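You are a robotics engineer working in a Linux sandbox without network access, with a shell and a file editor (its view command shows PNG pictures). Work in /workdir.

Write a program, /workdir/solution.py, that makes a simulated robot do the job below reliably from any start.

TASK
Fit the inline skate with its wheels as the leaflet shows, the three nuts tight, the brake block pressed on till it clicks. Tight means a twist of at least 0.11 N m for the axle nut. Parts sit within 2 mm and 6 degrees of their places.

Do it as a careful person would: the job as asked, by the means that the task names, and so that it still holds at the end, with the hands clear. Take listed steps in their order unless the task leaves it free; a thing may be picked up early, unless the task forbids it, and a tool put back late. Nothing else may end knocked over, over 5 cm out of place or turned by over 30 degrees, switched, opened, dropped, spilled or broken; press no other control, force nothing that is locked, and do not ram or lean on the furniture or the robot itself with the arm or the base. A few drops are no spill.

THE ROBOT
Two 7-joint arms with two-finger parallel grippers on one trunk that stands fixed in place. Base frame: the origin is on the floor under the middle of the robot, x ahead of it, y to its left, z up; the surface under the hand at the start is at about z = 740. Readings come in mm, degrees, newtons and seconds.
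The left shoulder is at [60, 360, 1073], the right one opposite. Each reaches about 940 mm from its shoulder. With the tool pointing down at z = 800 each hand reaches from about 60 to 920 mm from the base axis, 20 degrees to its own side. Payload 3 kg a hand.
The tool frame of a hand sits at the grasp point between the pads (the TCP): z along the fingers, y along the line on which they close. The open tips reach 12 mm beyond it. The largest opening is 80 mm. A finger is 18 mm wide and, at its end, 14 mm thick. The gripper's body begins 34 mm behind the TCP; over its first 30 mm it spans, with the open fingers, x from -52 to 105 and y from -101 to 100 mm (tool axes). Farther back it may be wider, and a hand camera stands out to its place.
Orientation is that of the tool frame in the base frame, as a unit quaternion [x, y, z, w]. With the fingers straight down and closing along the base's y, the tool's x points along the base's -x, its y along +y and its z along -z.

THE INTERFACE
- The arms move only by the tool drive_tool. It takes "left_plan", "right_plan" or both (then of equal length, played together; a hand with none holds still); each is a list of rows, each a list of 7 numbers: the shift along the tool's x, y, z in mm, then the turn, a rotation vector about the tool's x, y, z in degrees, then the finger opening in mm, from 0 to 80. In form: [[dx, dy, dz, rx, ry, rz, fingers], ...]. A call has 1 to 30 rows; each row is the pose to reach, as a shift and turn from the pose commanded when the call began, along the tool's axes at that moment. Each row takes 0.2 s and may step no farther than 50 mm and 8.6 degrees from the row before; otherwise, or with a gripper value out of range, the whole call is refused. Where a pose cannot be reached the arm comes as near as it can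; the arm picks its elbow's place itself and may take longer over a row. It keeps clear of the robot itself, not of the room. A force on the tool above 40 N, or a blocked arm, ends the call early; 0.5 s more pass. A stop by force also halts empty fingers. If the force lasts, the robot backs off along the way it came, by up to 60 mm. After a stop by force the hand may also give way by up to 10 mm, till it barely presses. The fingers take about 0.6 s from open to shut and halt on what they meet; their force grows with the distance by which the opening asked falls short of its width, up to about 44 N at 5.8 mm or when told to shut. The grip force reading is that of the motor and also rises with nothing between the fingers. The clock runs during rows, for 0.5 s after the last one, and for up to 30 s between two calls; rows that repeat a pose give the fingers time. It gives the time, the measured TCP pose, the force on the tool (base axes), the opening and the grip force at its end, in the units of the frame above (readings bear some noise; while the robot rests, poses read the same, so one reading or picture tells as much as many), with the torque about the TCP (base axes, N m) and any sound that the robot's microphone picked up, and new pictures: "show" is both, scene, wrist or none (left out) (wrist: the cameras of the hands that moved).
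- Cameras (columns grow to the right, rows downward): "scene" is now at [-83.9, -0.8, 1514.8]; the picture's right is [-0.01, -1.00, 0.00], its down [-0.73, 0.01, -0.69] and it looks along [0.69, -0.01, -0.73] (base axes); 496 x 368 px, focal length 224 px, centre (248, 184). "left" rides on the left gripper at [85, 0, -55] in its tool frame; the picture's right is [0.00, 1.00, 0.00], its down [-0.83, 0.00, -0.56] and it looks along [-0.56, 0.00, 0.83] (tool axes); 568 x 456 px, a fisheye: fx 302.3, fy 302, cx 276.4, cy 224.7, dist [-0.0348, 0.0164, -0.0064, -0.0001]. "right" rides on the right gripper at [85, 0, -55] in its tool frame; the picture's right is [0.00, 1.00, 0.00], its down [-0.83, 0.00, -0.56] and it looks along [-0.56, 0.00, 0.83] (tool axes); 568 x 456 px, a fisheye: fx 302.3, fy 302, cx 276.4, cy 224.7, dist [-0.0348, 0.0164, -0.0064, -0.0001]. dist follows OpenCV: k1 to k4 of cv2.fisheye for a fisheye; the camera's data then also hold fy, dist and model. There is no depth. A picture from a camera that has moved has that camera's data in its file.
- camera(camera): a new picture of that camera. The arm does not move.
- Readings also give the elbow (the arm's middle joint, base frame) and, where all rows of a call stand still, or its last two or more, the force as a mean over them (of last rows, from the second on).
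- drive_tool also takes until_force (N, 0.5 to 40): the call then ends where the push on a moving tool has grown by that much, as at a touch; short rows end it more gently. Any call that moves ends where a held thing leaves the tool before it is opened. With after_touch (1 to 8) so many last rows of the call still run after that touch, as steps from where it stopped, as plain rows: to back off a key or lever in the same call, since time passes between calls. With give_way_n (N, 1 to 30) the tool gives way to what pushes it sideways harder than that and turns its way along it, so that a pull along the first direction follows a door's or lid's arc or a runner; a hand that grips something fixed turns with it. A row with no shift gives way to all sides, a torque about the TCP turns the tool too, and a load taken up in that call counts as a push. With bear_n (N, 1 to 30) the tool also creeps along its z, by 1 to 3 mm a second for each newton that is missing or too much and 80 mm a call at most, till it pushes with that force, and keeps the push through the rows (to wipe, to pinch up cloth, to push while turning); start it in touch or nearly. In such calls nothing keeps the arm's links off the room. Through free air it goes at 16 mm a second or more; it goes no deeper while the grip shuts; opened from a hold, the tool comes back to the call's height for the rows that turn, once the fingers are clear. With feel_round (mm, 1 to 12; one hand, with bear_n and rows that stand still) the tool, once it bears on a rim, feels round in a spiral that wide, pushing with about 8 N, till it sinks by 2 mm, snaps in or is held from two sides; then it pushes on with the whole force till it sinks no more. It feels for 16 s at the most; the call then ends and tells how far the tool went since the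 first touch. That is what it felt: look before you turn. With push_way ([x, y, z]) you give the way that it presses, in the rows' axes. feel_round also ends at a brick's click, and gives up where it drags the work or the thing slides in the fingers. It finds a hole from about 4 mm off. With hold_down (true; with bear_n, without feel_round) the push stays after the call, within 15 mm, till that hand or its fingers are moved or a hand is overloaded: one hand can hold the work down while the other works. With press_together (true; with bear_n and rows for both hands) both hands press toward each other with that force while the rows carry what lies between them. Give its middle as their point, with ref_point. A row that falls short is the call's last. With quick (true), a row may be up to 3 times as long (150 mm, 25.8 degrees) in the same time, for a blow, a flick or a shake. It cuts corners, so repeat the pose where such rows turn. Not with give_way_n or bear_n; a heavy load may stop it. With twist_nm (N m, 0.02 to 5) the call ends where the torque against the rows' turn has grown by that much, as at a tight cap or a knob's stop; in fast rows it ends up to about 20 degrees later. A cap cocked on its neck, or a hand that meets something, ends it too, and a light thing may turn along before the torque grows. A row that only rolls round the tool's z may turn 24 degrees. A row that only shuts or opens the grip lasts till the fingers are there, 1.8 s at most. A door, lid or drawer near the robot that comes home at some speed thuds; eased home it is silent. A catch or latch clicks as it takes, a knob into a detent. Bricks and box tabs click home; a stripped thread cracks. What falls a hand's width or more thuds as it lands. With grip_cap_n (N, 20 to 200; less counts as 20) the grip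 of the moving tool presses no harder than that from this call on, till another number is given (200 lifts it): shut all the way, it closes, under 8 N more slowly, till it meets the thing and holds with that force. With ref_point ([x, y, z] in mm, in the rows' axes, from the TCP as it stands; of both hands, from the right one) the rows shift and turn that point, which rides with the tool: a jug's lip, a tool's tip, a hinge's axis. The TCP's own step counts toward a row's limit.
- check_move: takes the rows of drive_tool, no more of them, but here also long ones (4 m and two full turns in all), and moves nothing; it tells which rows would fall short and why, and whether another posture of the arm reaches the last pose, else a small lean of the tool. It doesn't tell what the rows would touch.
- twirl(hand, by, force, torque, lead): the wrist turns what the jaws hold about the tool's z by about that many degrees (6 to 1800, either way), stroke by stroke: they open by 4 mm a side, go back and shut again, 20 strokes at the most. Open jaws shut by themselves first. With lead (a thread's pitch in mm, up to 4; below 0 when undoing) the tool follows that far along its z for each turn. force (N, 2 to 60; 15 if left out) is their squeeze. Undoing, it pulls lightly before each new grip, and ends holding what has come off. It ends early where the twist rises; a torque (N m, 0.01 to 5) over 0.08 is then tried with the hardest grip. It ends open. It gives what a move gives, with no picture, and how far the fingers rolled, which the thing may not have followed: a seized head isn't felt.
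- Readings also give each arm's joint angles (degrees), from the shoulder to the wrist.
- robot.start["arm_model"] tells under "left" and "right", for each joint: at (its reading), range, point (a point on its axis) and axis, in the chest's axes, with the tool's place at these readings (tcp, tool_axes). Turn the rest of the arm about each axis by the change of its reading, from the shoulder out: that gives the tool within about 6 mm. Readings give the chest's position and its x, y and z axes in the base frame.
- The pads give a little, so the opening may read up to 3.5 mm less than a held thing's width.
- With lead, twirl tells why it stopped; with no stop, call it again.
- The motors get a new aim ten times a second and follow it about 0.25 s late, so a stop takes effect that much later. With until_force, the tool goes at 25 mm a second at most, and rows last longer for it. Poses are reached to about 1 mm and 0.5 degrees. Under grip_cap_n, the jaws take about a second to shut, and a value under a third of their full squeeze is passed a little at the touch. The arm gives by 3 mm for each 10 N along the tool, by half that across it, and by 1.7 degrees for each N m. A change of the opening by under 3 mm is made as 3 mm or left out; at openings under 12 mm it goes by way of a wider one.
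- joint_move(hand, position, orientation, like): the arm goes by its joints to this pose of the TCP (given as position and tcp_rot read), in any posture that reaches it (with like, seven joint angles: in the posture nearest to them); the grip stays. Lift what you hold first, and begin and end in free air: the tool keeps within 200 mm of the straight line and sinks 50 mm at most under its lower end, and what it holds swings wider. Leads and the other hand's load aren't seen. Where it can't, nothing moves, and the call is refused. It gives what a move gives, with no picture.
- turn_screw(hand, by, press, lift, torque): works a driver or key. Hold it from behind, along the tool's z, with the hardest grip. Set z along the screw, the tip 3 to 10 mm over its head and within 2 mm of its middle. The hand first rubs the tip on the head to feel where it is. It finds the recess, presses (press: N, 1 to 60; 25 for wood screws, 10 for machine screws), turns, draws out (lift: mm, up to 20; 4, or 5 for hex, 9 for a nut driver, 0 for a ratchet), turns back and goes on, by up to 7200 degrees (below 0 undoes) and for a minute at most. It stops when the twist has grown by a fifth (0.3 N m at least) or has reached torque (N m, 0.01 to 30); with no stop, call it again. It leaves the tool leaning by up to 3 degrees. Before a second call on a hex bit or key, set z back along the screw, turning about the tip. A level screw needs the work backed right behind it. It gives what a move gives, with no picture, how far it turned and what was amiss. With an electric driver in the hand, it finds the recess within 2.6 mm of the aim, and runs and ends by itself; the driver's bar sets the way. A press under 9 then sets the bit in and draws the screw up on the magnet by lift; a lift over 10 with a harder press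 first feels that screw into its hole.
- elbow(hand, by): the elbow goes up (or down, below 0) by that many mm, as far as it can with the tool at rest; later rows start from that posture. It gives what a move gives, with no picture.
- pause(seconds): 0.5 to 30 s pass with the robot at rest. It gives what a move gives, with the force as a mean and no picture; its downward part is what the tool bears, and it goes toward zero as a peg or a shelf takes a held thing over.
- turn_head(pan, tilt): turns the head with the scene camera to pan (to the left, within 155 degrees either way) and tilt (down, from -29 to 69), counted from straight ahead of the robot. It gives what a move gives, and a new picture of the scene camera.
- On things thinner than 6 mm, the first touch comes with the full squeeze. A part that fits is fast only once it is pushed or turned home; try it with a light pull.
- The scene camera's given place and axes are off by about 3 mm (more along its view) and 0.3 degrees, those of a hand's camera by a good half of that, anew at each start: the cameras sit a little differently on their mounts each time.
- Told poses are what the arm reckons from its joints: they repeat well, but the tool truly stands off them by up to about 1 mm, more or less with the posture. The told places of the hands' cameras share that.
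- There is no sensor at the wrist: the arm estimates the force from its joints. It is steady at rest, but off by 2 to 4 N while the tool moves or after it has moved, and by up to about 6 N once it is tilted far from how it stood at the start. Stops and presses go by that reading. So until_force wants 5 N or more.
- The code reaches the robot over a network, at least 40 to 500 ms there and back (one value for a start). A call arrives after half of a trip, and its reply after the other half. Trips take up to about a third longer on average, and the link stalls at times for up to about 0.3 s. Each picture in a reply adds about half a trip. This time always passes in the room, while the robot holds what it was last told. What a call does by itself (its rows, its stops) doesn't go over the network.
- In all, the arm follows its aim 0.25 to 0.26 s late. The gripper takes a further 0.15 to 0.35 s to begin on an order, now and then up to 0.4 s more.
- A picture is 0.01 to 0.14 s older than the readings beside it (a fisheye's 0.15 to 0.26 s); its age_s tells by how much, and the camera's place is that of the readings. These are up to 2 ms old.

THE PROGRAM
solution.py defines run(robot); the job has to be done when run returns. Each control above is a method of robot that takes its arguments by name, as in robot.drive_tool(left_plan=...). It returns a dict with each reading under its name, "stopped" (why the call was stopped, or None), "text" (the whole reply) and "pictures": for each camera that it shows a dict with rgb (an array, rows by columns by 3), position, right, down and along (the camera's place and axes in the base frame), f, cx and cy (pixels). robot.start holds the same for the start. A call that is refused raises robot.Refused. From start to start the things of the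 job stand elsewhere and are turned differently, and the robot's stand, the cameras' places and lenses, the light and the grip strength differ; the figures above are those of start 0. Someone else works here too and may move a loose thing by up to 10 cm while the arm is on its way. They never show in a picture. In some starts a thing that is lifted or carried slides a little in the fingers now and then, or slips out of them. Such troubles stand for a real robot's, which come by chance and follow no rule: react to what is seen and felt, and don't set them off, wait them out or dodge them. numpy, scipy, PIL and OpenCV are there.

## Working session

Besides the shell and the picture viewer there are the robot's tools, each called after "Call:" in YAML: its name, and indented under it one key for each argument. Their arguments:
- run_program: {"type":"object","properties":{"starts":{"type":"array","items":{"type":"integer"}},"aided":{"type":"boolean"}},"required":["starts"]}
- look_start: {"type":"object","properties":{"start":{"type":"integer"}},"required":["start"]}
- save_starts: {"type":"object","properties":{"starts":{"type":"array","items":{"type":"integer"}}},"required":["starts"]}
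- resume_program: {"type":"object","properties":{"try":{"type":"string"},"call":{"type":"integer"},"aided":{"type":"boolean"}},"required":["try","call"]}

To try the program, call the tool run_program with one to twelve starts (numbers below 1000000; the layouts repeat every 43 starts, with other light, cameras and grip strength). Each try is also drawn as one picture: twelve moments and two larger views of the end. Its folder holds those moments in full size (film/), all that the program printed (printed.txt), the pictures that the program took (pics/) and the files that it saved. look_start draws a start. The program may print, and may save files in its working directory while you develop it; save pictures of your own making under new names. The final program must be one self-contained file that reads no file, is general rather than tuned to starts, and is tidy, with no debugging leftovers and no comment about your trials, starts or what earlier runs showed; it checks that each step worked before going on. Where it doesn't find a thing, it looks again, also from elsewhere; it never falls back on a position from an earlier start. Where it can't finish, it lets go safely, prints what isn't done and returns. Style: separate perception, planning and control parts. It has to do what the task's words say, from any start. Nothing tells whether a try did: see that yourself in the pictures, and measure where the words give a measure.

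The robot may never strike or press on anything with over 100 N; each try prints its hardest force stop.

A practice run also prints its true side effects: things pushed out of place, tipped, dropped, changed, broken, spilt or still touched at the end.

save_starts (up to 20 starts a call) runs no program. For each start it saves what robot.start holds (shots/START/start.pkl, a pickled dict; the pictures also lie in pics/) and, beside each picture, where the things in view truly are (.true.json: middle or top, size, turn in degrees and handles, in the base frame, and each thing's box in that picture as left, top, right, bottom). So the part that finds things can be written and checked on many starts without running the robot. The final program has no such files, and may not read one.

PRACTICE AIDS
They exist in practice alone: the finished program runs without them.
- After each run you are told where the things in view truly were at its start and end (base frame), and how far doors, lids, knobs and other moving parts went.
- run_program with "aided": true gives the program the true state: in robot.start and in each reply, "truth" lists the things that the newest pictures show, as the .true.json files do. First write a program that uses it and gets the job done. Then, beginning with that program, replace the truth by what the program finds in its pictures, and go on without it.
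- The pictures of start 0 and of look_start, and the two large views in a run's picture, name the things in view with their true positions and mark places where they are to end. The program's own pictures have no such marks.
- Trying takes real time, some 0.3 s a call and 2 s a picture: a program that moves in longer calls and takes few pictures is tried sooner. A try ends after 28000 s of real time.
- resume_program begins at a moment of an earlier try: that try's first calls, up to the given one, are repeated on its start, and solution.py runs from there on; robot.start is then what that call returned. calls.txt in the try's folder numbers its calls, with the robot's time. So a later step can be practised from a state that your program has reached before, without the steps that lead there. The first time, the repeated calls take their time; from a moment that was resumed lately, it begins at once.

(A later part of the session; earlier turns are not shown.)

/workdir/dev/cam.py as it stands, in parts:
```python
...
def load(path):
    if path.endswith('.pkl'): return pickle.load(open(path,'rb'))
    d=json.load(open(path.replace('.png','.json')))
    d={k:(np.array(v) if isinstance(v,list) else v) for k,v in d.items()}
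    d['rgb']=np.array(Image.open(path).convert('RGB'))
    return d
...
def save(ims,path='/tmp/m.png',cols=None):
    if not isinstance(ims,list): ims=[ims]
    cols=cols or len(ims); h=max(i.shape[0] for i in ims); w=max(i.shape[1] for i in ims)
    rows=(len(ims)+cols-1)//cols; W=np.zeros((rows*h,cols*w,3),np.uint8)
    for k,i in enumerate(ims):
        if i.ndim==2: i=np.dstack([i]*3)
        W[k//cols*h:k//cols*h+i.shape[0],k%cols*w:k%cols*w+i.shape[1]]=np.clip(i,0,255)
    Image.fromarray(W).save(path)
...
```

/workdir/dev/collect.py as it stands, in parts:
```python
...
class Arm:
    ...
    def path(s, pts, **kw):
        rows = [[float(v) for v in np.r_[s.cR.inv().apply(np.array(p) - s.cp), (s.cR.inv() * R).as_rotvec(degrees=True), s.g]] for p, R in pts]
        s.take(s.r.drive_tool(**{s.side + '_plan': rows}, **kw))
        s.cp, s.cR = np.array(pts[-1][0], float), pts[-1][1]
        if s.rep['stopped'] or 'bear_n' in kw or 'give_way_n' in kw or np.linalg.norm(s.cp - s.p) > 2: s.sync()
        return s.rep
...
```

View /tmp/m.png

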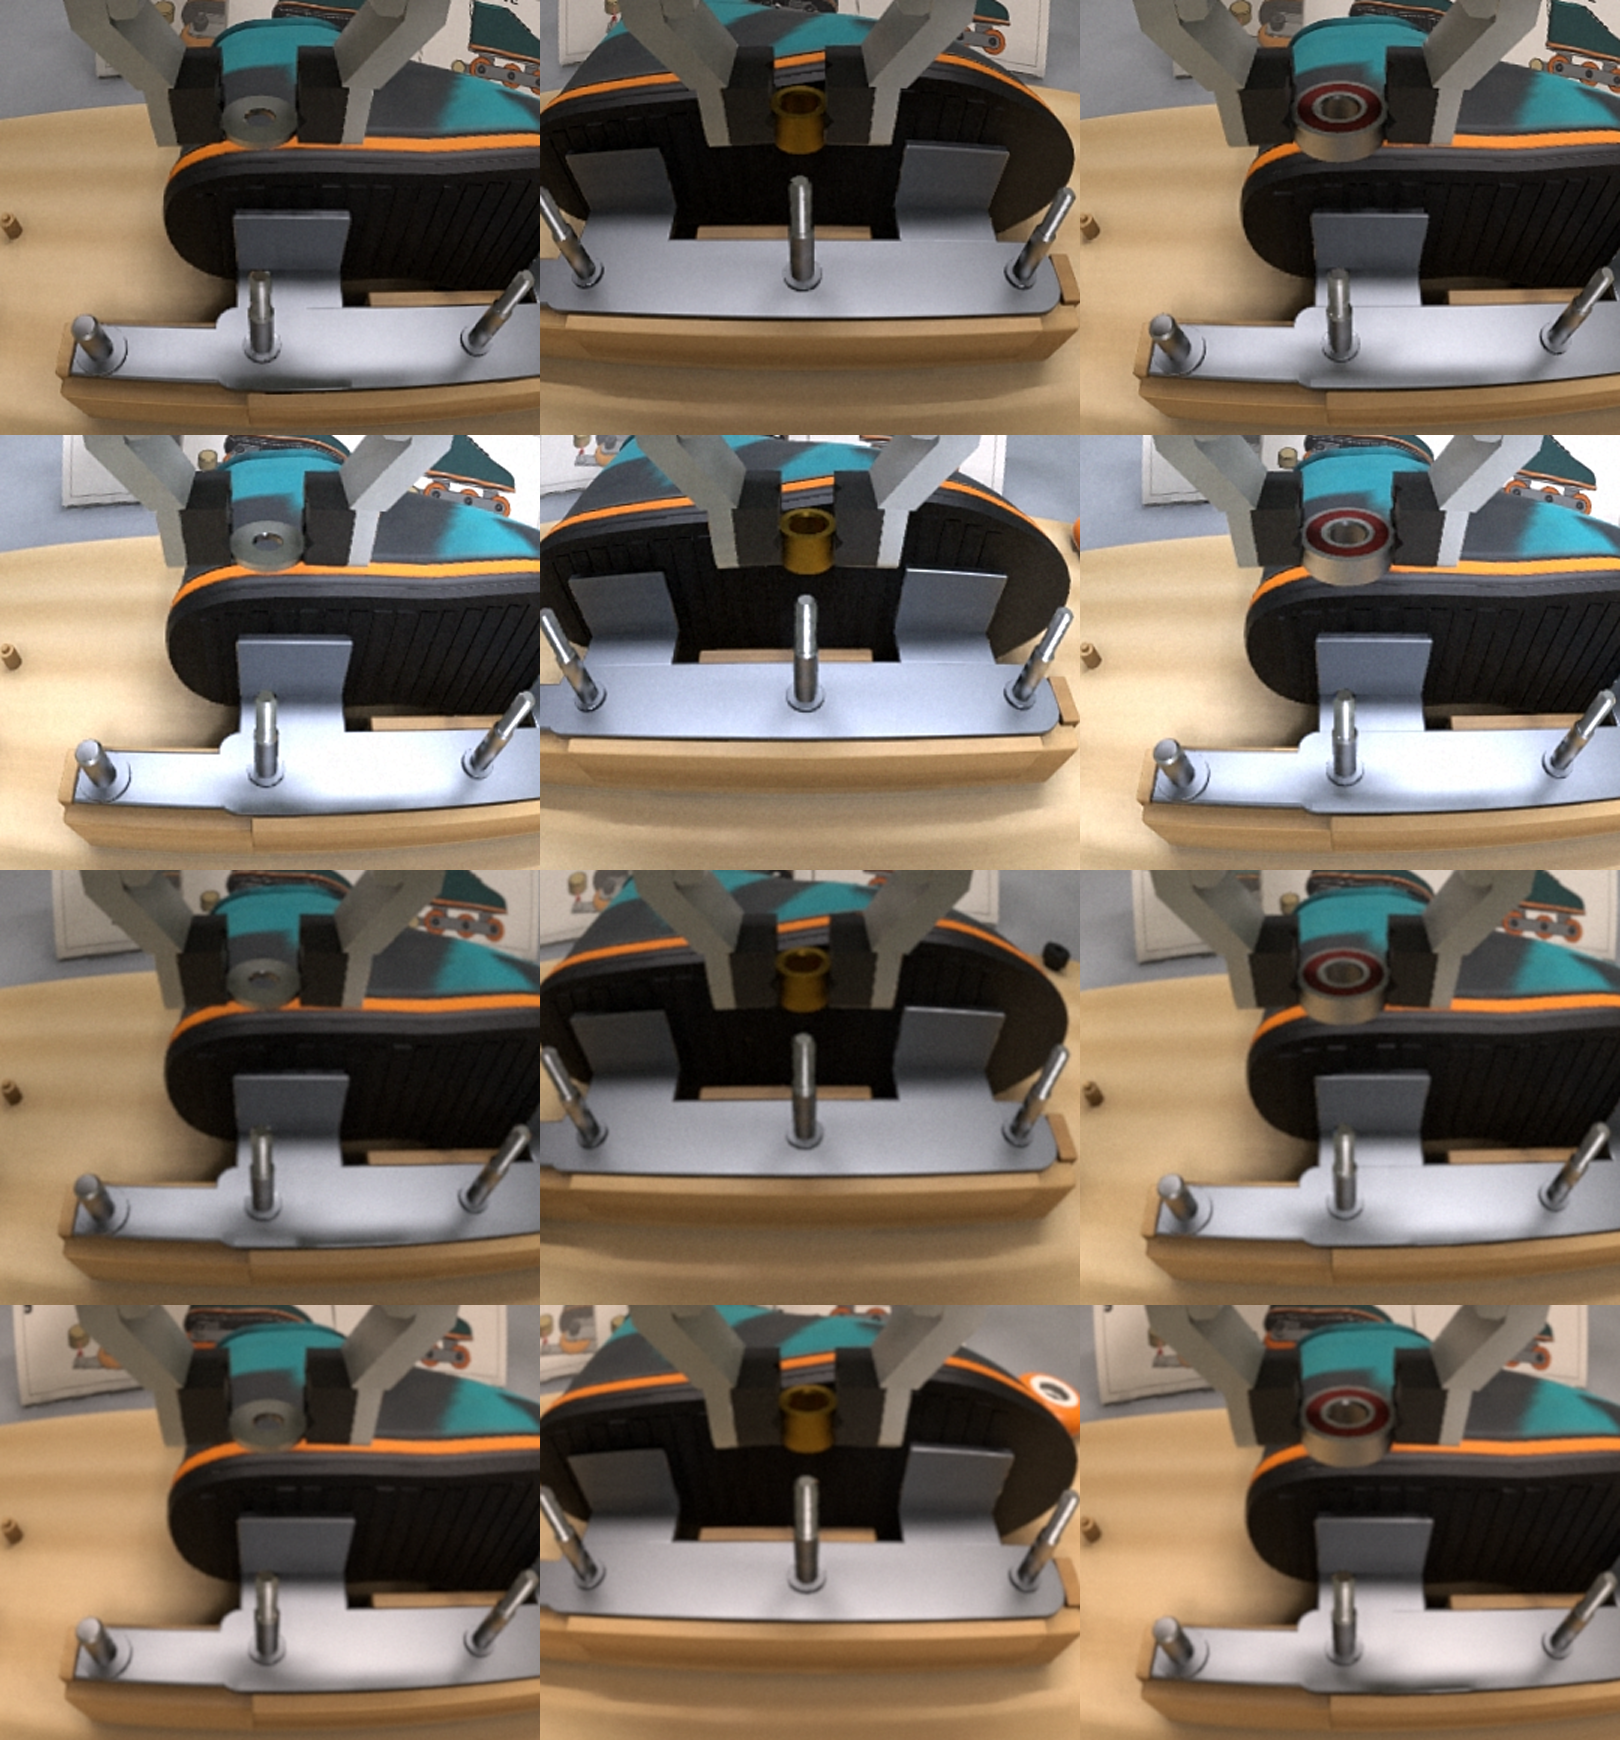

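```bash
cd /workdir; nproc; ls; ls dev; cat dev/base.py; cat dev/cam.py; cat dev/fit0.py
```

```text
2
dev
pics
runs
shots
solution.py
start0
ba0.py
base.py
cam.py
collect.py
fit0.py
g0.py
last.sh
import numpy as np, cv2, pickle
from scipy.spatial.transform import Rotation as Rot
np.set_printoptions(suppress=True, precision=2, linewidth=200)

DOWN = Rot.from_quat([0, 1, 0, 0])
def down(yaw=0.0, pitch=0.0):
    return Rot.from_euler('z', yaw, degrees=True) * Rot.from_euler('y', -pitch, degrees=True) * DOWN

class Arm:
    def __init__(s, robot, side, g=None):
        s.r, s.side = robot, side
        s.take(robot.start); s.sync()
        s.g = g if g is not None else (0 if robot.start[side + '_grasp_force'] > 10 else s.width)
    def sync(s): s.cp, s.cR = s.p.copy(), s.R
    def take(s, rep):
        s.rep = rep
        s.p = np.array(rep[s.side + '_position'], float)
        s.R = Rot.from_quat(rep[s.side + '_tcp_rot'])
        s.width = rep[s.side + '_grip_width']
        s.F = np.array(rep[s.side + '_ft_force'])
        s.T = np.array(rep[s.side + '_torque'])
    def path(s, pts, **kw):
        rows = [[float(v) for v in np.r_[s.cR.inv().apply(np.array(p) - s.cp), (s.cR.inv() * R).as_rotvec(degrees=True), s.g]] for p, R in pts]
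        s.take(s.r.drive_tool(**{s.side + '_plan': rows}, **kw))
        s.cp, s.cR = np.array(pts[-1][0], float), pts[-1][1]
        if s.rep['stopped'] or 'bear_n' in kw or 'give_way_n' in kw or np.linalg.norm(s.cp - s.p) > 2: s.sync()
        return s.rep
    def go(s, p=None, R=None, g=None, step=45, hold=0, **kw):
        R = s.cR if R is None else R
        p = s.cp if p is None else np.array(p, float)
        s.g = s.g if g is None else g
        rv = (R * s.cR.inv()).as_rotvec(degrees=True)
        n = int(max(1, np.ceil(np.linalg.norm(p - s.cp) / step), np.ceil(np.linalg.norm(rv) / 8)))
        pts = [(s.cp + (p - s.cp) * k / n, Rot.from_rotvec(rv * k / n, degrees=True) * s.cR) for k in range(1, n + 1)]
        pts += pts[-1:] * hold
        for i in range(0, len(pts), 30):
            rep = s.path(pts[i:i + 30], **kw)
            if rep['stopped']: break
        return rep
    def snap(s, name):
        p = s.r.camera(camera=s.side)['pictures'][s.side]
        p = dict(p, tcp=s.p, quat=s.R.as_quat(), joints=s.rep[s.side + '_joint angles'])
        pickle.dump(p, open(name + '.pkl', 'wb'))
    def log(s, tag, text=False):
        print(tag, s.rep['t'], s.p, (s.R * DOWN.inv()).as_rotvec(degrees=True), 'F', s.F, 'T', s.T, s.width, s.rep[s.side + '_grasp_force'], s.rep['stopped'])
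        if text:
            print('   ', [l for l in s.rep['text'].split('\n') if not l.startswith(('left', 'right', 'chest', 'head', 't:'))], [k for k in s.rep if not k.startswith(('left', 'right', 'chest', 'head'))])

def truth(rep, name):
    return [(t['centre'], t['tilt']) for t in rep.get('truth', []) if t['name'] == name]
def fine(a, p, R=None, tol=0.3):
    p = np.array(p, float)
    a.go(p, R, hold=1)
    for i in range(4):
        e = p - a.p
        if np.linalg.norm(e[:2]) < tol: break
        t = a.cp + np.r_[e[:2], 0] * 0.8
        a.path([(t + [2.5, 2.5, 0], a.cR), (t, a.cR), (t, a.cR)])
def pick(a, p, w, R=None, up=860):
    p = np.array(p, float); R = down() if R is None else R
    a.go([*p[:2], max(a.cp[2], 800)], R, g=min(80, w + 14))
    fine(a, p + [0, 0, 16])
    a.go(a.cp - [0, 0, 16], step=10, hold=1); a.log('pregrip')
    a.go(g=0, hold=1); a.log('grip')
    a.go(a.cp + [0, 0, 12], step=6)
    a.go([*p[:2], up]); a.log('lifted')
import numpy as np, cv2, pickle, json
from PIL import Image
def load(path):
    if path.endswith('.pkl'): return pickle.load(open(path,'rb'))
    d=json.load(open(path.replace('.png','.json')))
    d={k:(np.array(v) if isinstance(v,list) else v) for k,v in d.items()}
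    d['rgb']=np.array(Image.open(path).convert('RGB'))
    return d
def axes(p):
    M=np.array([p['right'],p['down'],p['along']],float)
    U,_,V=np.linalg.svd(M); return U@V
def project(p,X):
    X=np.asarray(X,float); c=(X-p['position'])@axes(p).T
    if p.get('model')=='fisheye':
        r=np.hypot(c[...,0],c[...,1]); th=np.arctan2(r,c[...,2]); k=p['dist']; t2=th*th
        td=th*(1+t2*(k[0]+t2*(k[1]+t2*(k[2]+t2*k[3])))); s=td/np.maximum(r,1e-9)
    else: s=1/c[...,2]
    return np.stack([p['cx']+p['f']*c[...,0]*s,p['cy']+p.get('fy',p['f'])*c[...,1]*s],-1)
def ray(p,uv):
    uv=np.asarray(uv,float); x=(uv[...,0]-p['cx'])/p['f']; y=(uv[...,1]-p['cy'])/p.get('fy',p['f'])
    if p.get('model')=='fisheye':
        td=np.hypot(x,y); th=td.copy(); k=p['dist']
        for _ in range(12):
            t2=th*th; th=td/(1+t2*(k[0]+t2*(k[1]+t2*(k[2]+t2*k[3]))))
        s=np.sin(th)/np.maximum(td,1e-9); c=np.stack([x*s,y*s,np.cos(th)],-1)
    else:
        c=np.stack([x,y,np.ones_like(x)],-1); c/=np.linalg.norm(c,axis=-1,keepdims=True)
    return c@axes(p)
def hit(p,uv,z):
    d=ray(p,uv); t=(z-p['position'][2])/d[...,2]
    return p['position']+d*t[...,None]
def patch(p,o,u,v,nu,nv,interp=cv2.INTER_CUBIC):
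    j,i=np.meshgrid(np.arange(nu),np.arange(nv))
    X=np.array(o,float)+j[...,None]*np.array(u,float)+i[...,None]*np.array(v,float)
    uv=project(p,X).astype(np.float32)
    return cv2.remap(p['rgb'],uv[...,0],uv[...,1],interp)
def top(p,x0,x1,y0,y1,z,s=2.0,grid=0):
    # x up, y left
    im=patch(p,[x1,y1,z],[0,-1/s,0],[-1/s,0,0],int((y1-y0)*s),int((x1-x0)*s)).copy()
    if grid:
        for x in range(int(np.ceil(x0/grid))*grid,int(x1),grid):
            r=min(int((x1-x)*s),im.shape[0]-1); im[r,::4]=(0,255,0); cv2.putText(im,str(x),(0,r),0,0.4,(255,0,255),1)
        for y in range(int(np.ceil(y0/grid))*grid,int(y1)+1,grid):
            c=int((y1-y)*s)
            if c<im.shape[1]: im[::4,c]=(0,255,0); cv2.putText(im,str(y),(c,10),0,0.4,(255,0,255),1)
    return im
def side(p,x,y0,y1,z0,z1,s=6.0,grid=0):
    im=patch(p,[x,y1,z1],[0,-1/s,0],[0,0,-1/s],int((y1-y0)*s),int((z1-z0)*s)).copy()
    if grid:
        for z in range(int(np.ceil(z0/grid))*grid,int(z1),grid):
            r=int((z1-z)*s)
            if r<im.shape[0]: im[r,::4]=(0,255,0); cv2.putText(im,str(z),(0,r),0,0.4,(255,0,255),1)
        for y in range(int(np.ceil(y0/grid))*grid,int(y1)+1,grid):
            c=int((y1-y)*s)
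            if c<im.shape[1]: im[::4,c]=(0,255,0); cv2.putText(im,str(y),(c,10),0,0.4,(255,0,255),1)
    return im
def tri(obs):
    A=np.zeros((3,3)); b=np.zeros(3)
    for p,uv in obs:
        d=ray(p,np.array(uv,float)); P=np.eye(3)-np.outer(d,d); A+=P; b+=P@p['position']
    return np.linalg.solve(A,b)
def save(ims,path='/tmp/m.png',cols=None):
    if not isinstance(ims,list): ims=[ims]
    cols=cols or len(ims); h=max(i.shape[0] for i in ims); w=max(i.shape[1] for i in ims)
    rows=(len(ims)+cols-1)//cols; W=np.zeros((rows*h,cols*w,3),np.uint8)
    for k,i in enumerate(ims):
        if i.ndim==2: i=np.dstack([i]*3)
        W[k//cols*h:k//cols*h+i.shape[0],k%cols*w:k%cols*w+i.shape[1]]=np.clip(i,0,255)
    Image.fromarray(W).save(path)
def zoom(path,s=3,b=(140,410,250,440)):
    return cv2.resize(load(path)['rgb'][b[2]:b[3],b[0]:b[1]][::-1,::-1],None,fx=s,fy=s,interpolation=cv2.INTER_CUBIC)
def gam(im,g=0.6): return (255*(im/255.)**g).astype(np.uint8)
from cam import *
from scipy.spatial.transform import Rotation as Rot
from scipy.optimize import least_squares
from scipy import ndimage as ndi
np.set_printoptions(suppress=True,precision=3,linewidth=200)
def chan(p,kind):
    f=p['rgb'].astype(np.float32)
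    if kind=='red': return (f[...,0]-f[...,1])/(f[...,0]+30)*255
    if kind=='gray': return f.mean(2)
def ringfit(p,c,rings,kind,search=3.5):
    """rings: (radius, sign of the outward derivative)"""
    I=chan(p,kind); c=np.array(c,float)
    a=np.linspace(0,2*np.pi,48,endpoint=False); u=np.stack([np.cos(a),np.sin(a),0*a],1)
    def samp(X):
        uv=project(p,X); return ndi.map_coordinates(I,[uv[...,1],uv[...,0]],order=1,mode='nearest')
    g=np.arange(-search,search+.01,0.25); D=np.stack(np.meshgrid(g,g,[0]),-1).reshape(-1,3)
    sc=sum(s*(samp(c+D[:,None]+u*(r+.5))-samp(c+D[:,None]+u*(r-.5))).mean(1) for r,s in rings)
    c=c+D[np.argmax(sc)]; best=sc.max()
    t=np.arange(-1.5,1.51,0.05); rad=[r for r,s in rings]
    for it in range(2):
        A=[];b=[]
        for k,(r,s) in enumerate(rings):
            pr=samp(c+u[:,None]*(rad[k]+t)[None,:,None]); d=s*ndi.gaussian_filter1d(pr,6,axis=1,order=1,mode='nearest')
            j=d.argmax(1); ok=(j>0)&(j<len(t)-1)
            for i in np.where(ok)[0]:
                y0,y1,y2=d[i,j[i]-1:j[i]+2]; o=t[j[i]]+0.05*0.5*(y0-y2)/(y0-2*y1+y2-1e-9)
                A.append([u[i,0],u[i,1]]+[float(k==m) for m in range(len(rings))]); b.append(o)
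        A=np.array(A);b=np.array(b)
        if len(b)<20: return None
        w=np.ones(len(b))
        for _ in range(6):
            x=np.linalg.lstsq(A*w[:,None],b*w,rcond=None)[0]; e=b-A@x; w=1/np.sqrt(1+(e/0.12)**2)
        c[:2]+=x[:2]; rad=list(np.array(rad)+x[2:])
    return c,np.array(rad),np.median(abs(e)),best
NOM=np.array([[0,1,0],[-0.8272,0,-0.5619],[-0.5619,0,0.8272]]); NOMP=np.array([85,0,-54.45])
def retold(p,x=np.zeros(6)):
    T=Rot.from_quat(p['quat']).as_matrix()
    A=(T@Rot.from_rotvec(x[3:6],degrees=True).as_matrix()@NOM.T).T
    return dict(p,position=p['tcp']+T@(NOMP+x[:3]),right=A[0],down=A[1],along=A[2])
def visible(p,X):
    uv=project(p,X); return 20<uv[0]<548 and 12<uv[1]<290 and np.hypot(uv[0]-276,uv[1]-225)<290
if __name__=='__main__':
  d='../runs/005_start0/'
  F={f'h{k}':([495,10+80*k,766],[(3.4,1)],'gray') for k in (-1,0,1)}
  F.update({f'b{i}{j}':([495+60*i,225+65*j,767],[(6.3,1),(9.5,-1)],'red') for i in (0,1) for j in (0,1,2)})
  for side,names in (('l',[f'l{i}' for i in range(18)]+[f'b{i}' for i in range(6)]),('r',[f'r{i}' for i in range(18)])):
    obs=[];P={}
    for n in names:
        p=P[n]=load(d+n+'.pkl'); q=retold(p)
        for f,(c,r,k) in F.items():
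            if not visible(q,c) or np.linalg.norm(q['position']-c)>230: continue
            o=ringfit(q,c,r,k)
            if o is None or o[2]>0.15 or o[3]<10: continue
            print(n,f,o[0]-c,o[1],round(o[2],3),round(o[3]))
            obs.append((n,f,project(q,o[0])))
    pickle.dump(obs,open(f'/tmp/obs{side}.pkl','wb'))
```

```bash
cd /workdir; cat dev/collect.py; cat dev/ba0.py; cat dev/g0.py; cat dev/last.sh; ls runs; ls runs/020_start1 | tr '\n' ' '
```

```text
import numpy as np, cv2, pickle
from scipy.spatial.transform import Rotation as Rot
np.set_printoptions(suppress=True, precision=2, linewidth=200)

DOWN = Rot.from_quat([0, 1, 0, 0])
def down(yaw=0.0, pitch=0.0):
    return Rot.from_euler('z', yaw, degrees=True) * Rot.from_euler('y', -pitch, degrees=True) * DOWN

class Arm:
    def __init__(s, robot, side, g=None):
        s.r, s.side = robot, side
        s.take(robot.start); s.sync()
        s.g = g if g is not None else (0 if robot.start[side + '_grasp_force'] > 10 else s.width)
    def sync(s): s.cp, s.cR = s.p.copy(), s.R
    def take(s, rep):
        s.rep = rep
        s.p = np.array(rep[s.side + '_position'], float)
        s.R = Rot.from_quat(rep[s.side + '_tcp_rot'])
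        s.width = rep[s.side + '_grip_width']
        s.F = np.array(rep[s.side + '_ft_force'])
        s.T = np.array(rep[s.side + '_torque'])
    def path(s, pts, **kw):
        rows = [[float(v) for v in np.r_[s.cR.inv().apply(np.array(p) - s.cp), (s.cR.inv() * R).as_rotvec(degrees=True), s.g]] for p, R in pts]
        s.take(s.r.drive_tool(**{s.side + '_plan': rows}, **kw))
        s.cp, s.cR = np.array(pts[-1][0], float), pts[-1][1]
        if s.rep['stopped'] or 'bear_n' in kw or 'give_way_n' in kw or np.linalg.norm(s.cp - s.p) > 2: s.sync()
        return s.rep
    def go(s, p=None, R=None, g=None, step=45, hold=0, **kw):
        R = s.cR if R is None else R
        p = s.cp if p is None else np.array(p, float)
        s.g = s.g if g is None else g
        rv = (R * s.cR.inv()).as_rotvec(degrees=True)
        n = int(max(1, np.ceil(np.linalg.norm(p - s.cp) / step), np.ceil(np.linalg.norm(rv) / 8)))
        pts = [(s.cp + (p - s.cp) * k / n, Rot.from_rotvec(rv * k / n, degrees=True) * s.cR) for k in range(1, n + 1)]
        pts += pts[-1:] * hold
        for i in range(0, len(pts), 30):
            rep = s.path(pts[i:i + 30], **kw)
            if rep['stopped']: break
        return rep
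    def snap(s, name):
        p = s.r.camera(camera=s.side)['pictures'][s.side]
        p = dict(p, tcp=s.p, quat=s.R.as_quat(), joints=s.rep[s.side + '_joint angles'])
        pickle.dump(p, open(name + '.pkl', 'wb'))
    def log(s, tag, text=False):
        print(tag, s.rep['t'], s.p, (s.R * DOWN.inv()).as_rotvec(degrees=True), 'F', s.F, 'T', s.T, s.width, s.rep[s.side + '_grasp_force'], s.rep['stopped'])
        if text:
            print('   ', [l for l in s.rep['text'].split('\n') if not l.startswith(('left', 'right', 'chest', 'head', 't:'))], [k for k in s.rep if not k.startswith(('left', 'right', 'chest', 'head'))])

def truth(rep, name):
    return [(t['centre'], t['tilt']) for t in rep.get('truth', []) if t['name'] == name]
def fine(a, p, R=None, tol=0.3):
    p = np.array(p, float)
    a.go(p, R, hold=1)
    for i in range(4):
        e = p - a.p
        if np.linalg.norm(e[:2]) < tol: break
        t = a.cp + np.r_[e[:2], 0] * 0.8
        a.path([(t + [2.5, 2.5, 0], a.cR), (t, a.cR), (t, a.cR)])
def pick(a, p, w, R=None, up=860):
    p = np.array(p, float); R = down() if R is None else R
    a.go([*p[:2], max(a.cp[2], 800)], R, g=min(80, w + 14))
    fine(a, p + [0, 0, 16])
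    a.go(a.cp - [0, 0, 16], step=10, hold=1); a.log('pregrip')
    a.go(g=0, hold=1); a.log('grip')
    a.go(a.cp + [0, 0, 12], step=6)
    a.go([*p[:2], up]); a.log('lifted')

def slack(side, p, R):
    sh = np.array([60, 360 if side == 'left' else -360, 1073.]); a = R.apply([0, 0, -1.])
    v = np.array(p) + 207 * a - sh; al = v @ a
    return 719.4 - np.hypot(al, np.linalg.norm(v - al * a) - 88)
def snap(a, name):
    rep = a.r.camera(camera=a.side); p = rep['pictures'][a.side]
    tr = [t for t in rep['truth'] if 'centre' in t]
    pickle.dump(dict(p, tcp=a.p, quat=a.R.as_quat(), width=a.width, truth=tr), open(name + '.pkl', 'wb'))
    return tr
def near(tr, name, p):
    c = [t for t in tr if t['name'] == name]
    return min(c, key=lambda t: np.linalg.norm(np.array(t['centre'][:2]) - p[:2])) if c else None
def reach(a, p, R):
    p = np.array(p, float)
    while slack(a.side, p, R) < 8: p[0] -= 5
    return p
def look(a, tag, name, p, top, g, R=None):
    R = R or down()
    a.go(reach(a, [p[0] + 70, p[1], top + 65], R), R, g=g, hold=1); tr = snap(a, tag + '_above')
    t = near(tr, name, p)
    if t: p = np.array(t['centre'])
    a.go(reach(a, [p[0], p[1], top + 36], R), hold=1); tr = snap(a, tag + '_pre')
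    t = near(tr, name, p)
    if t: p = np.array(t['centre'])
    return p, t
def take(a, tag, name, p, z, touch=False):
    if touch:
        a.go([p[0], p[1], z + 6]); a.go([p[0], p[1], z - 3], step=3, until_force=5); a.log(tag + ' touch')
    else:
        a.go([p[0], p[1], z], step=15, hold=1)
    a.go(g=0, hold=1); a.log(tag + ' grip'); snap(a, tag + '_grip'); zz = a.p[2]
    a.go(a.cp + [0, 0, 15], step=8); a.go(a.cp + [0, 0, 25], hold=1); t = near(snap(a, tag + '_lift'), name, a.p)
    print(tag, 'in hand', t and (np.array(t['centre']) - a.p, t['tilt']), a.width)
    return zz
def hover(a, tag, name, A, low):
    a.go([*a.cp[:2], 878]); a.go([A[0] + 20, A[1], 878], hold=1); snap(a, tag + '_look')
    a.go([A[0], A[1], low], hold=1); t = near(snap(a, tag + '_low'), name, a.p)
    print(tag, 'over axle', t and (np.array(t['centre']) - a.p, t['tilt']), a.width)
    a.go([A[0], A[1], 878])
def put(a, tag, p, z, g):
    a.go([p[0], p[1], a.cp[2]]); a.go([p[0], p[1], z + 6]); a.go([p[0], p[1], z - 3], step=3, until_force=5); a.log(tag + ' put')
    a.go(g=g, hold=1); a.go(a.cp + [0, 0, 45])
def run(robot):
    L, R = Arm(robot, 'left'), Arm(robot, 'right')
    b = [t for t in robot.start['truth'] if t['name'] == 'frame plate'][0]
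    P = np.r_[np.array(b['centre'][:2]), 0]; print('P', P)
    R.go([600, -400, 980], down(0, -25), hold=1); snap(R, 'rs0')
    L.go([560, 220, 950], down(0, -25), hold=1); snap(L, 'ls0')
    C = P + [30, 250, 825]
    for k, yaw in enumerate((0, -55, 55)):
        L.go(C + Rot.from_euler('z', yaw, degrees=True).apply([30, 0, 0]), down(yaw), hold=1); snap(L, f'lc{k}')
    S = P + [-15, 150, 0]
    L.go(S + [0, 0, 820], down(), g=20); L.go(S + [0, 0, 770]); L.go(S + [0, 0, 760], step=3, until_force=5); L.log('ltouch')
    L.go(hold=4, bear_n=8); L.log('lbear'); L.go(S + [0, 0, 820])
    spots = [S, S + [45, 15, 0], S + [0, 25, 0]]
    for k, (tag, name, rel, top, z, w, ay) in enumerate((('washer', 'axle washer', (180, 215), 766, 774.5, 18, 70), ('spacer', 'bearing spacer', (120, 280), 770, 773.3, 13, -10), ('bearing', 'wheel bearing', (0, 215), 767, 773, 22, 70))):
        L.go([*L.cp[:2], 850])
        p, t = look(L, tag, name, P + [*rel, 0], top, w + 14)
        take(L, tag, name, p, z)
        hover(L, tag, name, P + [100, ay, 0], 862)
        s = [S, S + [45, 15, 0], P + [0, 215, 0]][k]
        put(L, tag, s, 765 if k < 2 else z, w + 14)
        if k < 2:
            p, t = look(L, tag + 'f', name, s, top - 8 - 4 * (k == 0), w + 14); print(t)
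            take(L, tag + 'f', name, p, 764.5, touch=True)
            put(L, tag, p, 765, w + 14)
    L.go([*L.cp[:2], 880])
    for k, (dx, dy) in enumerate(((40, 70), (10, 20), (60, -20))):
        L.go(reach(L, P + [100 + dx, dy, 875], down()), g=80, hold=1); snap(L, f'la{k}')
    L.go([500, 380, 950])
    seen = {}
    for k, dx in enumerate((110, 230)):
        R.go(reach(R, P + [dx, -300, 920], down(0, -20)), down(0, -20), hold=1)
        for t in snap(R, f'rs{k + 1}'):
            if t['name'] in ('skate wheel', 'axle nut', 'brake block'): seen[t['name'], tuple(t['centre'])] = t
    for t in seen.values(): print(t['name'], t['centre'], np.array(t['centre']) - P, t['tilt'], 'dist', np.hypot(t['centre'][0] - 60, t['centre'][1] + 360).round())
    C = P + [0, -60, 830]
    R.go(C + [0, 0, 60], down())
    for k, yaw in enumerate((0, 90, -40)):
        R.go(C + Rot.from_euler('z', yaw, degrees=True).apply([30, 0, 0]) + [0, 0, 15], down(yaw), hold=1); snap(R, f'rc{k}')
    S = P + [-15, -150, 0]
    R.go([*R.cp[:2], 880])
    for k, (dx, dy) in enumerate(((40, -90), (10, -40), (60, 30))):
        R.go(reach(R, P + [100 + dx, dy, 875], down()), down(), g=80, hold=1); snap(R, f'ra{k}')
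    done = set()
    for k, t in enumerate(seen.values()):
        name = t['name']; h, up, w, A = {'skate wheel': (11.5, 5.5, 60, (100, -10)), 'axle nut': (8, 10, 22, (100, -90)), 'brake block': (12.5, 10, 34, (97, 128))}[name]
        p = np.array(t['centre']); tag = name.split()[1] + str(k)
        R.go([*R.cp[:2], 880]); R.go(reach(R, [p[0], p[1], 880], down()))
        p, t = look(R, tag, name, p, p[2] + h, w + 14)
        if name in done or t is None or t['tilt'] > 3 or slack('right', p, down()) < 8 or slack('right', P + [*A, 860], down()) < 8: continue
        done.add(name)
        z = take(R, tag, name, p, p[2] + up)
        hover(R, tag, name, P + [*A, 0], 865)
        put(R, tag, p, z, w + 14)
    R.go([*R.cp[:2], 880])
    Rp = Rot.from_euler('y', -7, degrees=True) * down(90)
    R.go(P + [0, 0, 880], Rp, g=46); R.go(P + [0, 0, 805], hold=1); snap(R, 'plate_pre')
    z = take(R, 'plate', 'frame plate', P, 773.3)
    R.go(P + [0, 0, 865]); R.go(P + [100, -10, 862], hold=1); t = near(snap(R, 'plate_low'), 'frame plate', R.p); print(t, R.p)
    R.go(P + [0, 0, 865]); put(R, 'plate', P, z, 46)
from fit0 import *
d='../runs/005_start0/'
F={f'h{k}':[495,10+80*k,766] for k in (-1,0,1)}
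F.update({f'b{i}{j}':[495+60*i,225+65*j,767] for i in (0,1) for j in (0,1,2)})
def retold2(p,x,E):
    # tool pose from the told camera pose
    A=axes(p); T=Rot.from_rotvec(E[3:],degrees=True).inv().as_matrix()@A.T@NOM
    tcp=p['position']-E[:3]-T@NOMP
    return retold(dict(p,tcp=tcp,quat=Rot.from_matrix(T).as_quat()),x)
for side in 'lr':
    obs=pickle.load(open(f'/tmp/obs{side}.pkl','rb'))
    obs=[o for o in obs if not (o[0][1:]=='17' and o[1] in('b01','b11'))]
    P={n:load(d+n+'.pkl') for n in set(o[0] for o in obs)}
    Es=[]
    for p in P.values():
        q=retold(p); Es.append(np.r_[p['position']-q['position'],Rot.from_matrix(axes(p).T@axes(q)).as_rotvec(degrees=True)])
    E=np.mean(Es,0); print('E',E,np.std(Es,0))
    names=sorted(set(o[1] for o in obs))
    for mode in (0,1):
      for intr in (0,1):
        def res(x,show=False):
            C={n:(retold2(p,x,E) if mode else retold(p,x)) for n,p in P.items()}
            if intr:
                for c in C.values(): c['f']=c['f']*(1+x[6]/100); c['fy']=c['fy']*(1+x[6]/100); c['cx']+=x[7]; c['cy']+=x[8]
            r=[]
            for n,f,uv in obs:
                X=F[f]+x[9:].reshape(-1,3)[names.index(f)]
                r.append((project(C[n],X)-uv)*np.linalg.norm(X-C[n]['position'])/302)
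                if show: print(n,f,r[-1])
            return np.r_[np.ravel(r),x[6:9]*1e-3,x[9:]*0.01]
        s=least_squares(res,np.zeros(9+3*len(names)))
        print(side,mode,intr,s.x[:9],'rms mm',np.sqrt(np.mean(s.fun[:2*len(obs)]**2)))
        if mode==1 and not intr:
            print(dict(zip(names,s.x[9:].reshape(-1,3)))); res(s.x,side=='l'); pickle.dump((s.x[:6],E),open(f'/tmp/cal{side}.pkl','wb'))
from fit0 import *
d='../runs/005_start0/'
X={'l':np.array([-2.67,-0.45,-0.9,0,-0.07,-0.07]),'r':np.array([0.2,1.0,-3.1,0,0,-0.08])}
def P(n): return retold(load(d+n+'.pkl'),X['l' if n[0] in 'lb' else 'r'])
#!/bin/bash
cat $(ls -d /workdir/runs/*/ | tail -1)printed.txt | sed -e 's/stopped in row \([0-9]*\) ([a-z]* hand): the force on the tool changed by as much as was asked.*/FORCE@\1/' -e "s/\['stopped', 'text'.*//" | grep -v '^ *\[\] *$'
002_start1
003_start0
005_start0
006_start0
007_start0
008_start0
009_start0
010_start0
011_start0
012_start0
013_start0
014_start0
015_start0
016_start0
017_start0
018_start0
020_start1
020_start15
020_start4
020_start7
021_start10
021_start12
021_start2
021_start3
021_start5
021_start6
021_start8
021_start9
bearing_above.pkl bearing_grip.pkl bearing_lift.pkl bearing_look.pkl bearing_low.pkl bearing_pre.pkl block6_above.pkl block6_grip.pkl block6_lift.pkl block6_look.pkl block6_low.pkl block6_pre.pkl calls.txt film film.png la0.pkl la1.pkl la2.pkl lc0.pkl lc1.pkl lc2.pkl ls0.pkl nut3_above.pkl nut3_pre.pkl nut4_above.pkl nut4_grip.pkl nut4_lift.pkl nut4_look.pkl nut4_low.pkl nut4_pre.pkl nut5_above.pkl nut5_pre.pkl pics plate_grip.pkl plate_lift.pkl plate_low.pkl plate_pre.pkl printed.txt ra0.pkl ra1.pkl ra2.pkl rc0.pkl rc1.pkl rc2.pkl rs0.pkl rs1.pkl rs2.pkl solution.py spacer_above.pkl spacer_grip.pkl spacer_lift.pkl spacer_look.pkl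 spacer_low.pkl spacer_pre.pkl spacerf_above.pkl spacerf_grip.pkl spacerf_lift.pkl spacerf_pre.pkl washer_above.pkl washer_grip.pkl washer_lift.pkl washer_look.pkl washer_low.pkl washer_pre.pkl washerf_above.pkl washerf_grip.pkl washerf_lift.pkl washerf_pre.pkl wheel0_above.pkl wheel0_grip.pkl wheel0_lift.pkl wheel0_look.pkl wheel0_low.pkl wheel0_pre.pkl wheel1_above.pkl wheel1_pre.pkl wheel2_above.pkl wheel2_pre.pkl 
```

```bash
cd /workdir/dev; cat > /tmp/v.py <<'E'
import sys; sys.path.insert(0,'/workdir/dev')
from cam import *
d='/workdir/runs/020_start1/'
save([load(d+n+'.pkl')['rgb'] for n in ['ls0','rs1','rs2','lc0','rc0','la0']],cols=3)
E
python3 /tmp/v.py; cat /workdir/runs/020_start1/printed.txt | cut -c1-170 | head -60
```

```text
P [495.  10.   0.]
ltouch 20.1 [480.1 159.8 763.9] [ 0.11 -0.23 -0.11] F [ 0.6  0.  -0.9] T [ 0.   -0.05  0.  ] 19.8 0.0 stopped in row 4 (left hand): the force on the tool changed by as mu
lbear 22.0 [480.2 159.7 763.9] [ 0.   -0.11 -0.11] F [-1.9  1.2  6.9] T [ 0.01  0.03 -0.01] 19.8 0.0 None
washer grip 32.6 [674.6 225.8 774.6] [0.   0.34 0.34] F [ 1.1 -0.4 -1.1] T [-0.03  0.03  0.01] 16.9 29.3 None
washer in hand (array([ 0.2, -0.8, -9.5]), 0) 16.9
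washer over axle (array([ 0.1, -0.2, -9.4]), 0) 16.9
washer put 47.6 [480.3 159.3 763.7] [0.   0.11 0.34] F [ 1.3 -0.3  3.4] T [0.06 0.06 0.02] 16.9 28.6 None
{'name': 'axle washer', 'centre': [480.0, 159.0, 753.0], 'size': [18.0, 18.0, 2.0], 'yaw': -90.0, 'tilt': 0, 'foot_top_z': [752.0, 754.0]}
washerf touch 57.5 [480.6 158.1 763.7] [ 0.11  0.23 -0.23] F [0.8 0.1 0.8] T [0.03 0.01 0.02] 32.0 0.0 stopped in row 3 (left hand): the force on the tool changed by as m
washerf grip 59.1 [480.6 158.1 763.7] [ 0.11  0.23 -0.23] F [0.7 0.1 0.8] T [ 0.02 -0.03  0.01] 16.9 29.0 None
washerf in hand (array([ -0.4,  -0.1, -11.3]), 0) 16.9
washer put 66.5 [479.7 159.1 764. ] [ 0.11  0.11 -0.23] F [1.6 0.3 4.5] T [0.02 0.1  0.01] 16.9 29.1 None
spacer grip 78.7 [614.7 290.3 773.7] [ 0.   -0.11  0.11] F [ 1.4 -0.1  0.1] T [-0.05 -0.01  0.1 ] 12.2 28.7 None
spacer in hand (array([ 0.1, -0.4, -8.4]), 0) 12.2
spacer over axle (array([ 0.4, -0.1, -9.2]), 0) 11.5
spacer put 94.0 [524.8 175.2 767.3] [ 0.   -0.11  0.11] F [2.2 0.8 1. ] T [0.   0.11 0.19] 11.5 28.8 stopped in row 3 (left hand): the force on the tool changed by as muc
{'name': 'bearing spacer', 'centre': [525.0, 175.0, 757.0], 'size': [13.0, 13.0, 10.0], 'yaw': -111.0, 'tilt': 0, 'foot_top_z': [752.0, 762.0]}
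spacerf touch 103.3 [525.  174.7 763.9] [0.   0.   0.11] F [1.2 0.5 1.6] T [-0.09 -0.03  0.24] 27.4 0.0 stopped in row 3 (left hand): the force on the tool changed by as 
spacerf grip 105.0 [525.1 174.7 763.9] [ 0.   -0.11  0.11] F [1.  0.6 1.4] T [-0.09 -0.05  0.23] 11.5 29.2 None
spacerf in hand (array([-0.1, -0.8, -6.2]), 0) 11.5
spacer put 112.6 [525.2 175.6 763.9] [ 0.   -0.11  0.11] F [ 1.6 -0.7  1.8] T [-0.02  0.11  0.1 ] 11.5 28.7 stopped in row 3 (left hand): the force on the tool changed by
bearing grip 123.6 [494.6 224.6 772.5] [0.11 0.11 0.  ] F [ 1.3 -2.3 -0.1] T [0.14 0.1  0.11] 20.9 29.3 None
bearing in hand (array([ 0.8, -0.1, -9.2]), 0) 20.9
bearing over axle (array([ 0.2,  0. , -9. ]), 0) 20.9
bearing put 138.7 [495.1 224.5 772.6] [ 0.    0.34 -0.11] F [ 2.4 -1.2 -0.7] T [0.17 0.29 0.12] 20.9 28.7 stopped in row 3 (left hand): the force on the tool changed by a
skate wheel [459.0, -184.0, 764.0] [ -36. -194.  764.] 0 dist 436.0
skate wheel [588.0, -302.0, 764.0] [  93. -312.  764.] 0 dist 531.0
skate wheel [548.0, -389.0, 764.0] [  53. -399.  764.] 0 dist 489.0
axle nut [837.0, -333.0, 748.0] [ 342. -343.  748.] 180 dist 777.0
axle nut [633.0, -235.0, 760.0] [ 138. -245.  760.] 0 dist 586.0
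axle nut [736.0, -303.0, 760.0] [ 241. -313.  760.] 0 dist 678.0
brake block [670.0, -294.0, 764.0] [ 175. -304.  764.] 0 dist 614.0
wheel0 grip 189.3 [ 460.4 -184.8  769.9] [-0.11 -0.23 -0.11] F [-0.4 -1.   1.2] T [0.16 0.   0.02] 59.0 28.7 None
wheel0 in hand (array([-1.2, -0.2, -6. ]), 1) 59.0
wheel0 over axle (array([-1.6, -0.3, -6.1]), 1) 59.0
wheel0 put 206.7 [ 458.7 -185.7  770. ] [-0.11 -0.23 -0.11] F [-0.1 -1.4  1.5] T [0.07 0.   0.14] 59.0 28.2 stopped in row 3 (right hand): the force on the tool changed b
nut4 grip 245.2 [ 633.  -235.2  770.7] [-0.23  0.   -0.11] F [-0.7 -1.2  1.8] T [ 0.03 -0.11  0.22] 20.9 28.8 None
nut4 in hand (array([ -0.5,  -0.2, -10.8]), 0) 20.9
nut4 over axle (array([  0.1,  -0.5, -10.8]), 1) 20.9
nut4 put 260.1 [ 633.4 -235.3  770.7] [ 0.    0.11 -0.11] F [ 0.  -2.   2.1] T [0.12 0.1  0.13] 20.9 28.9 stopped in row 3 (right hand): the force on the tool changed by 
block6 grip 279.7 [ 669.7 -293.7  774.3] [ 0.   -0.11 -0.11] F [ 0.6 -1.7  0.3] T [0.1  0.13 0.03] 30.2 28.9 None
block6 in hand (array([  0. ,  -0.1, -10.1]), 0) 30.2
block6 over axle None 30.2
block6 put 296.9 [ 669.7 -294.3  774.1] [ 0.11 -0.11 -0.23] F [-0.7 -0.9  0.8] T [-0.03 -0.06  0.1 ] 30.2 29.3 stopped in row 3 (right hand): the force on the tool change
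plate grip 309.6 [493.7   9.8 773.2] [-5.61 -5.48 90.28] F [ 1.2 -2.6  1.1] T [0.32 0.1  0.07] 31.3 28.7 None
plate in hand (array([ 1.5,  0.4, -9.1]), 0) 31.3
{'name': 'frame plate', 'centre': [596.0, 1.0, 852.0], 'size': [194.0, 32.0, 4.0], 'yaw': -90.0, 'tilt': 0, 'foot_top_z': [850.0, 854.0]} [594.    0.2 861.5]
plate put 322.4 [494.1   9.5 773.3] [-5.61 -5.48 90.28] F [-0.7 -1.2  1.7] T [ 0.04 -0.05  0.16] 31.3 28.9 stopped in row 3 (right hand): the force on the tool changed by
```

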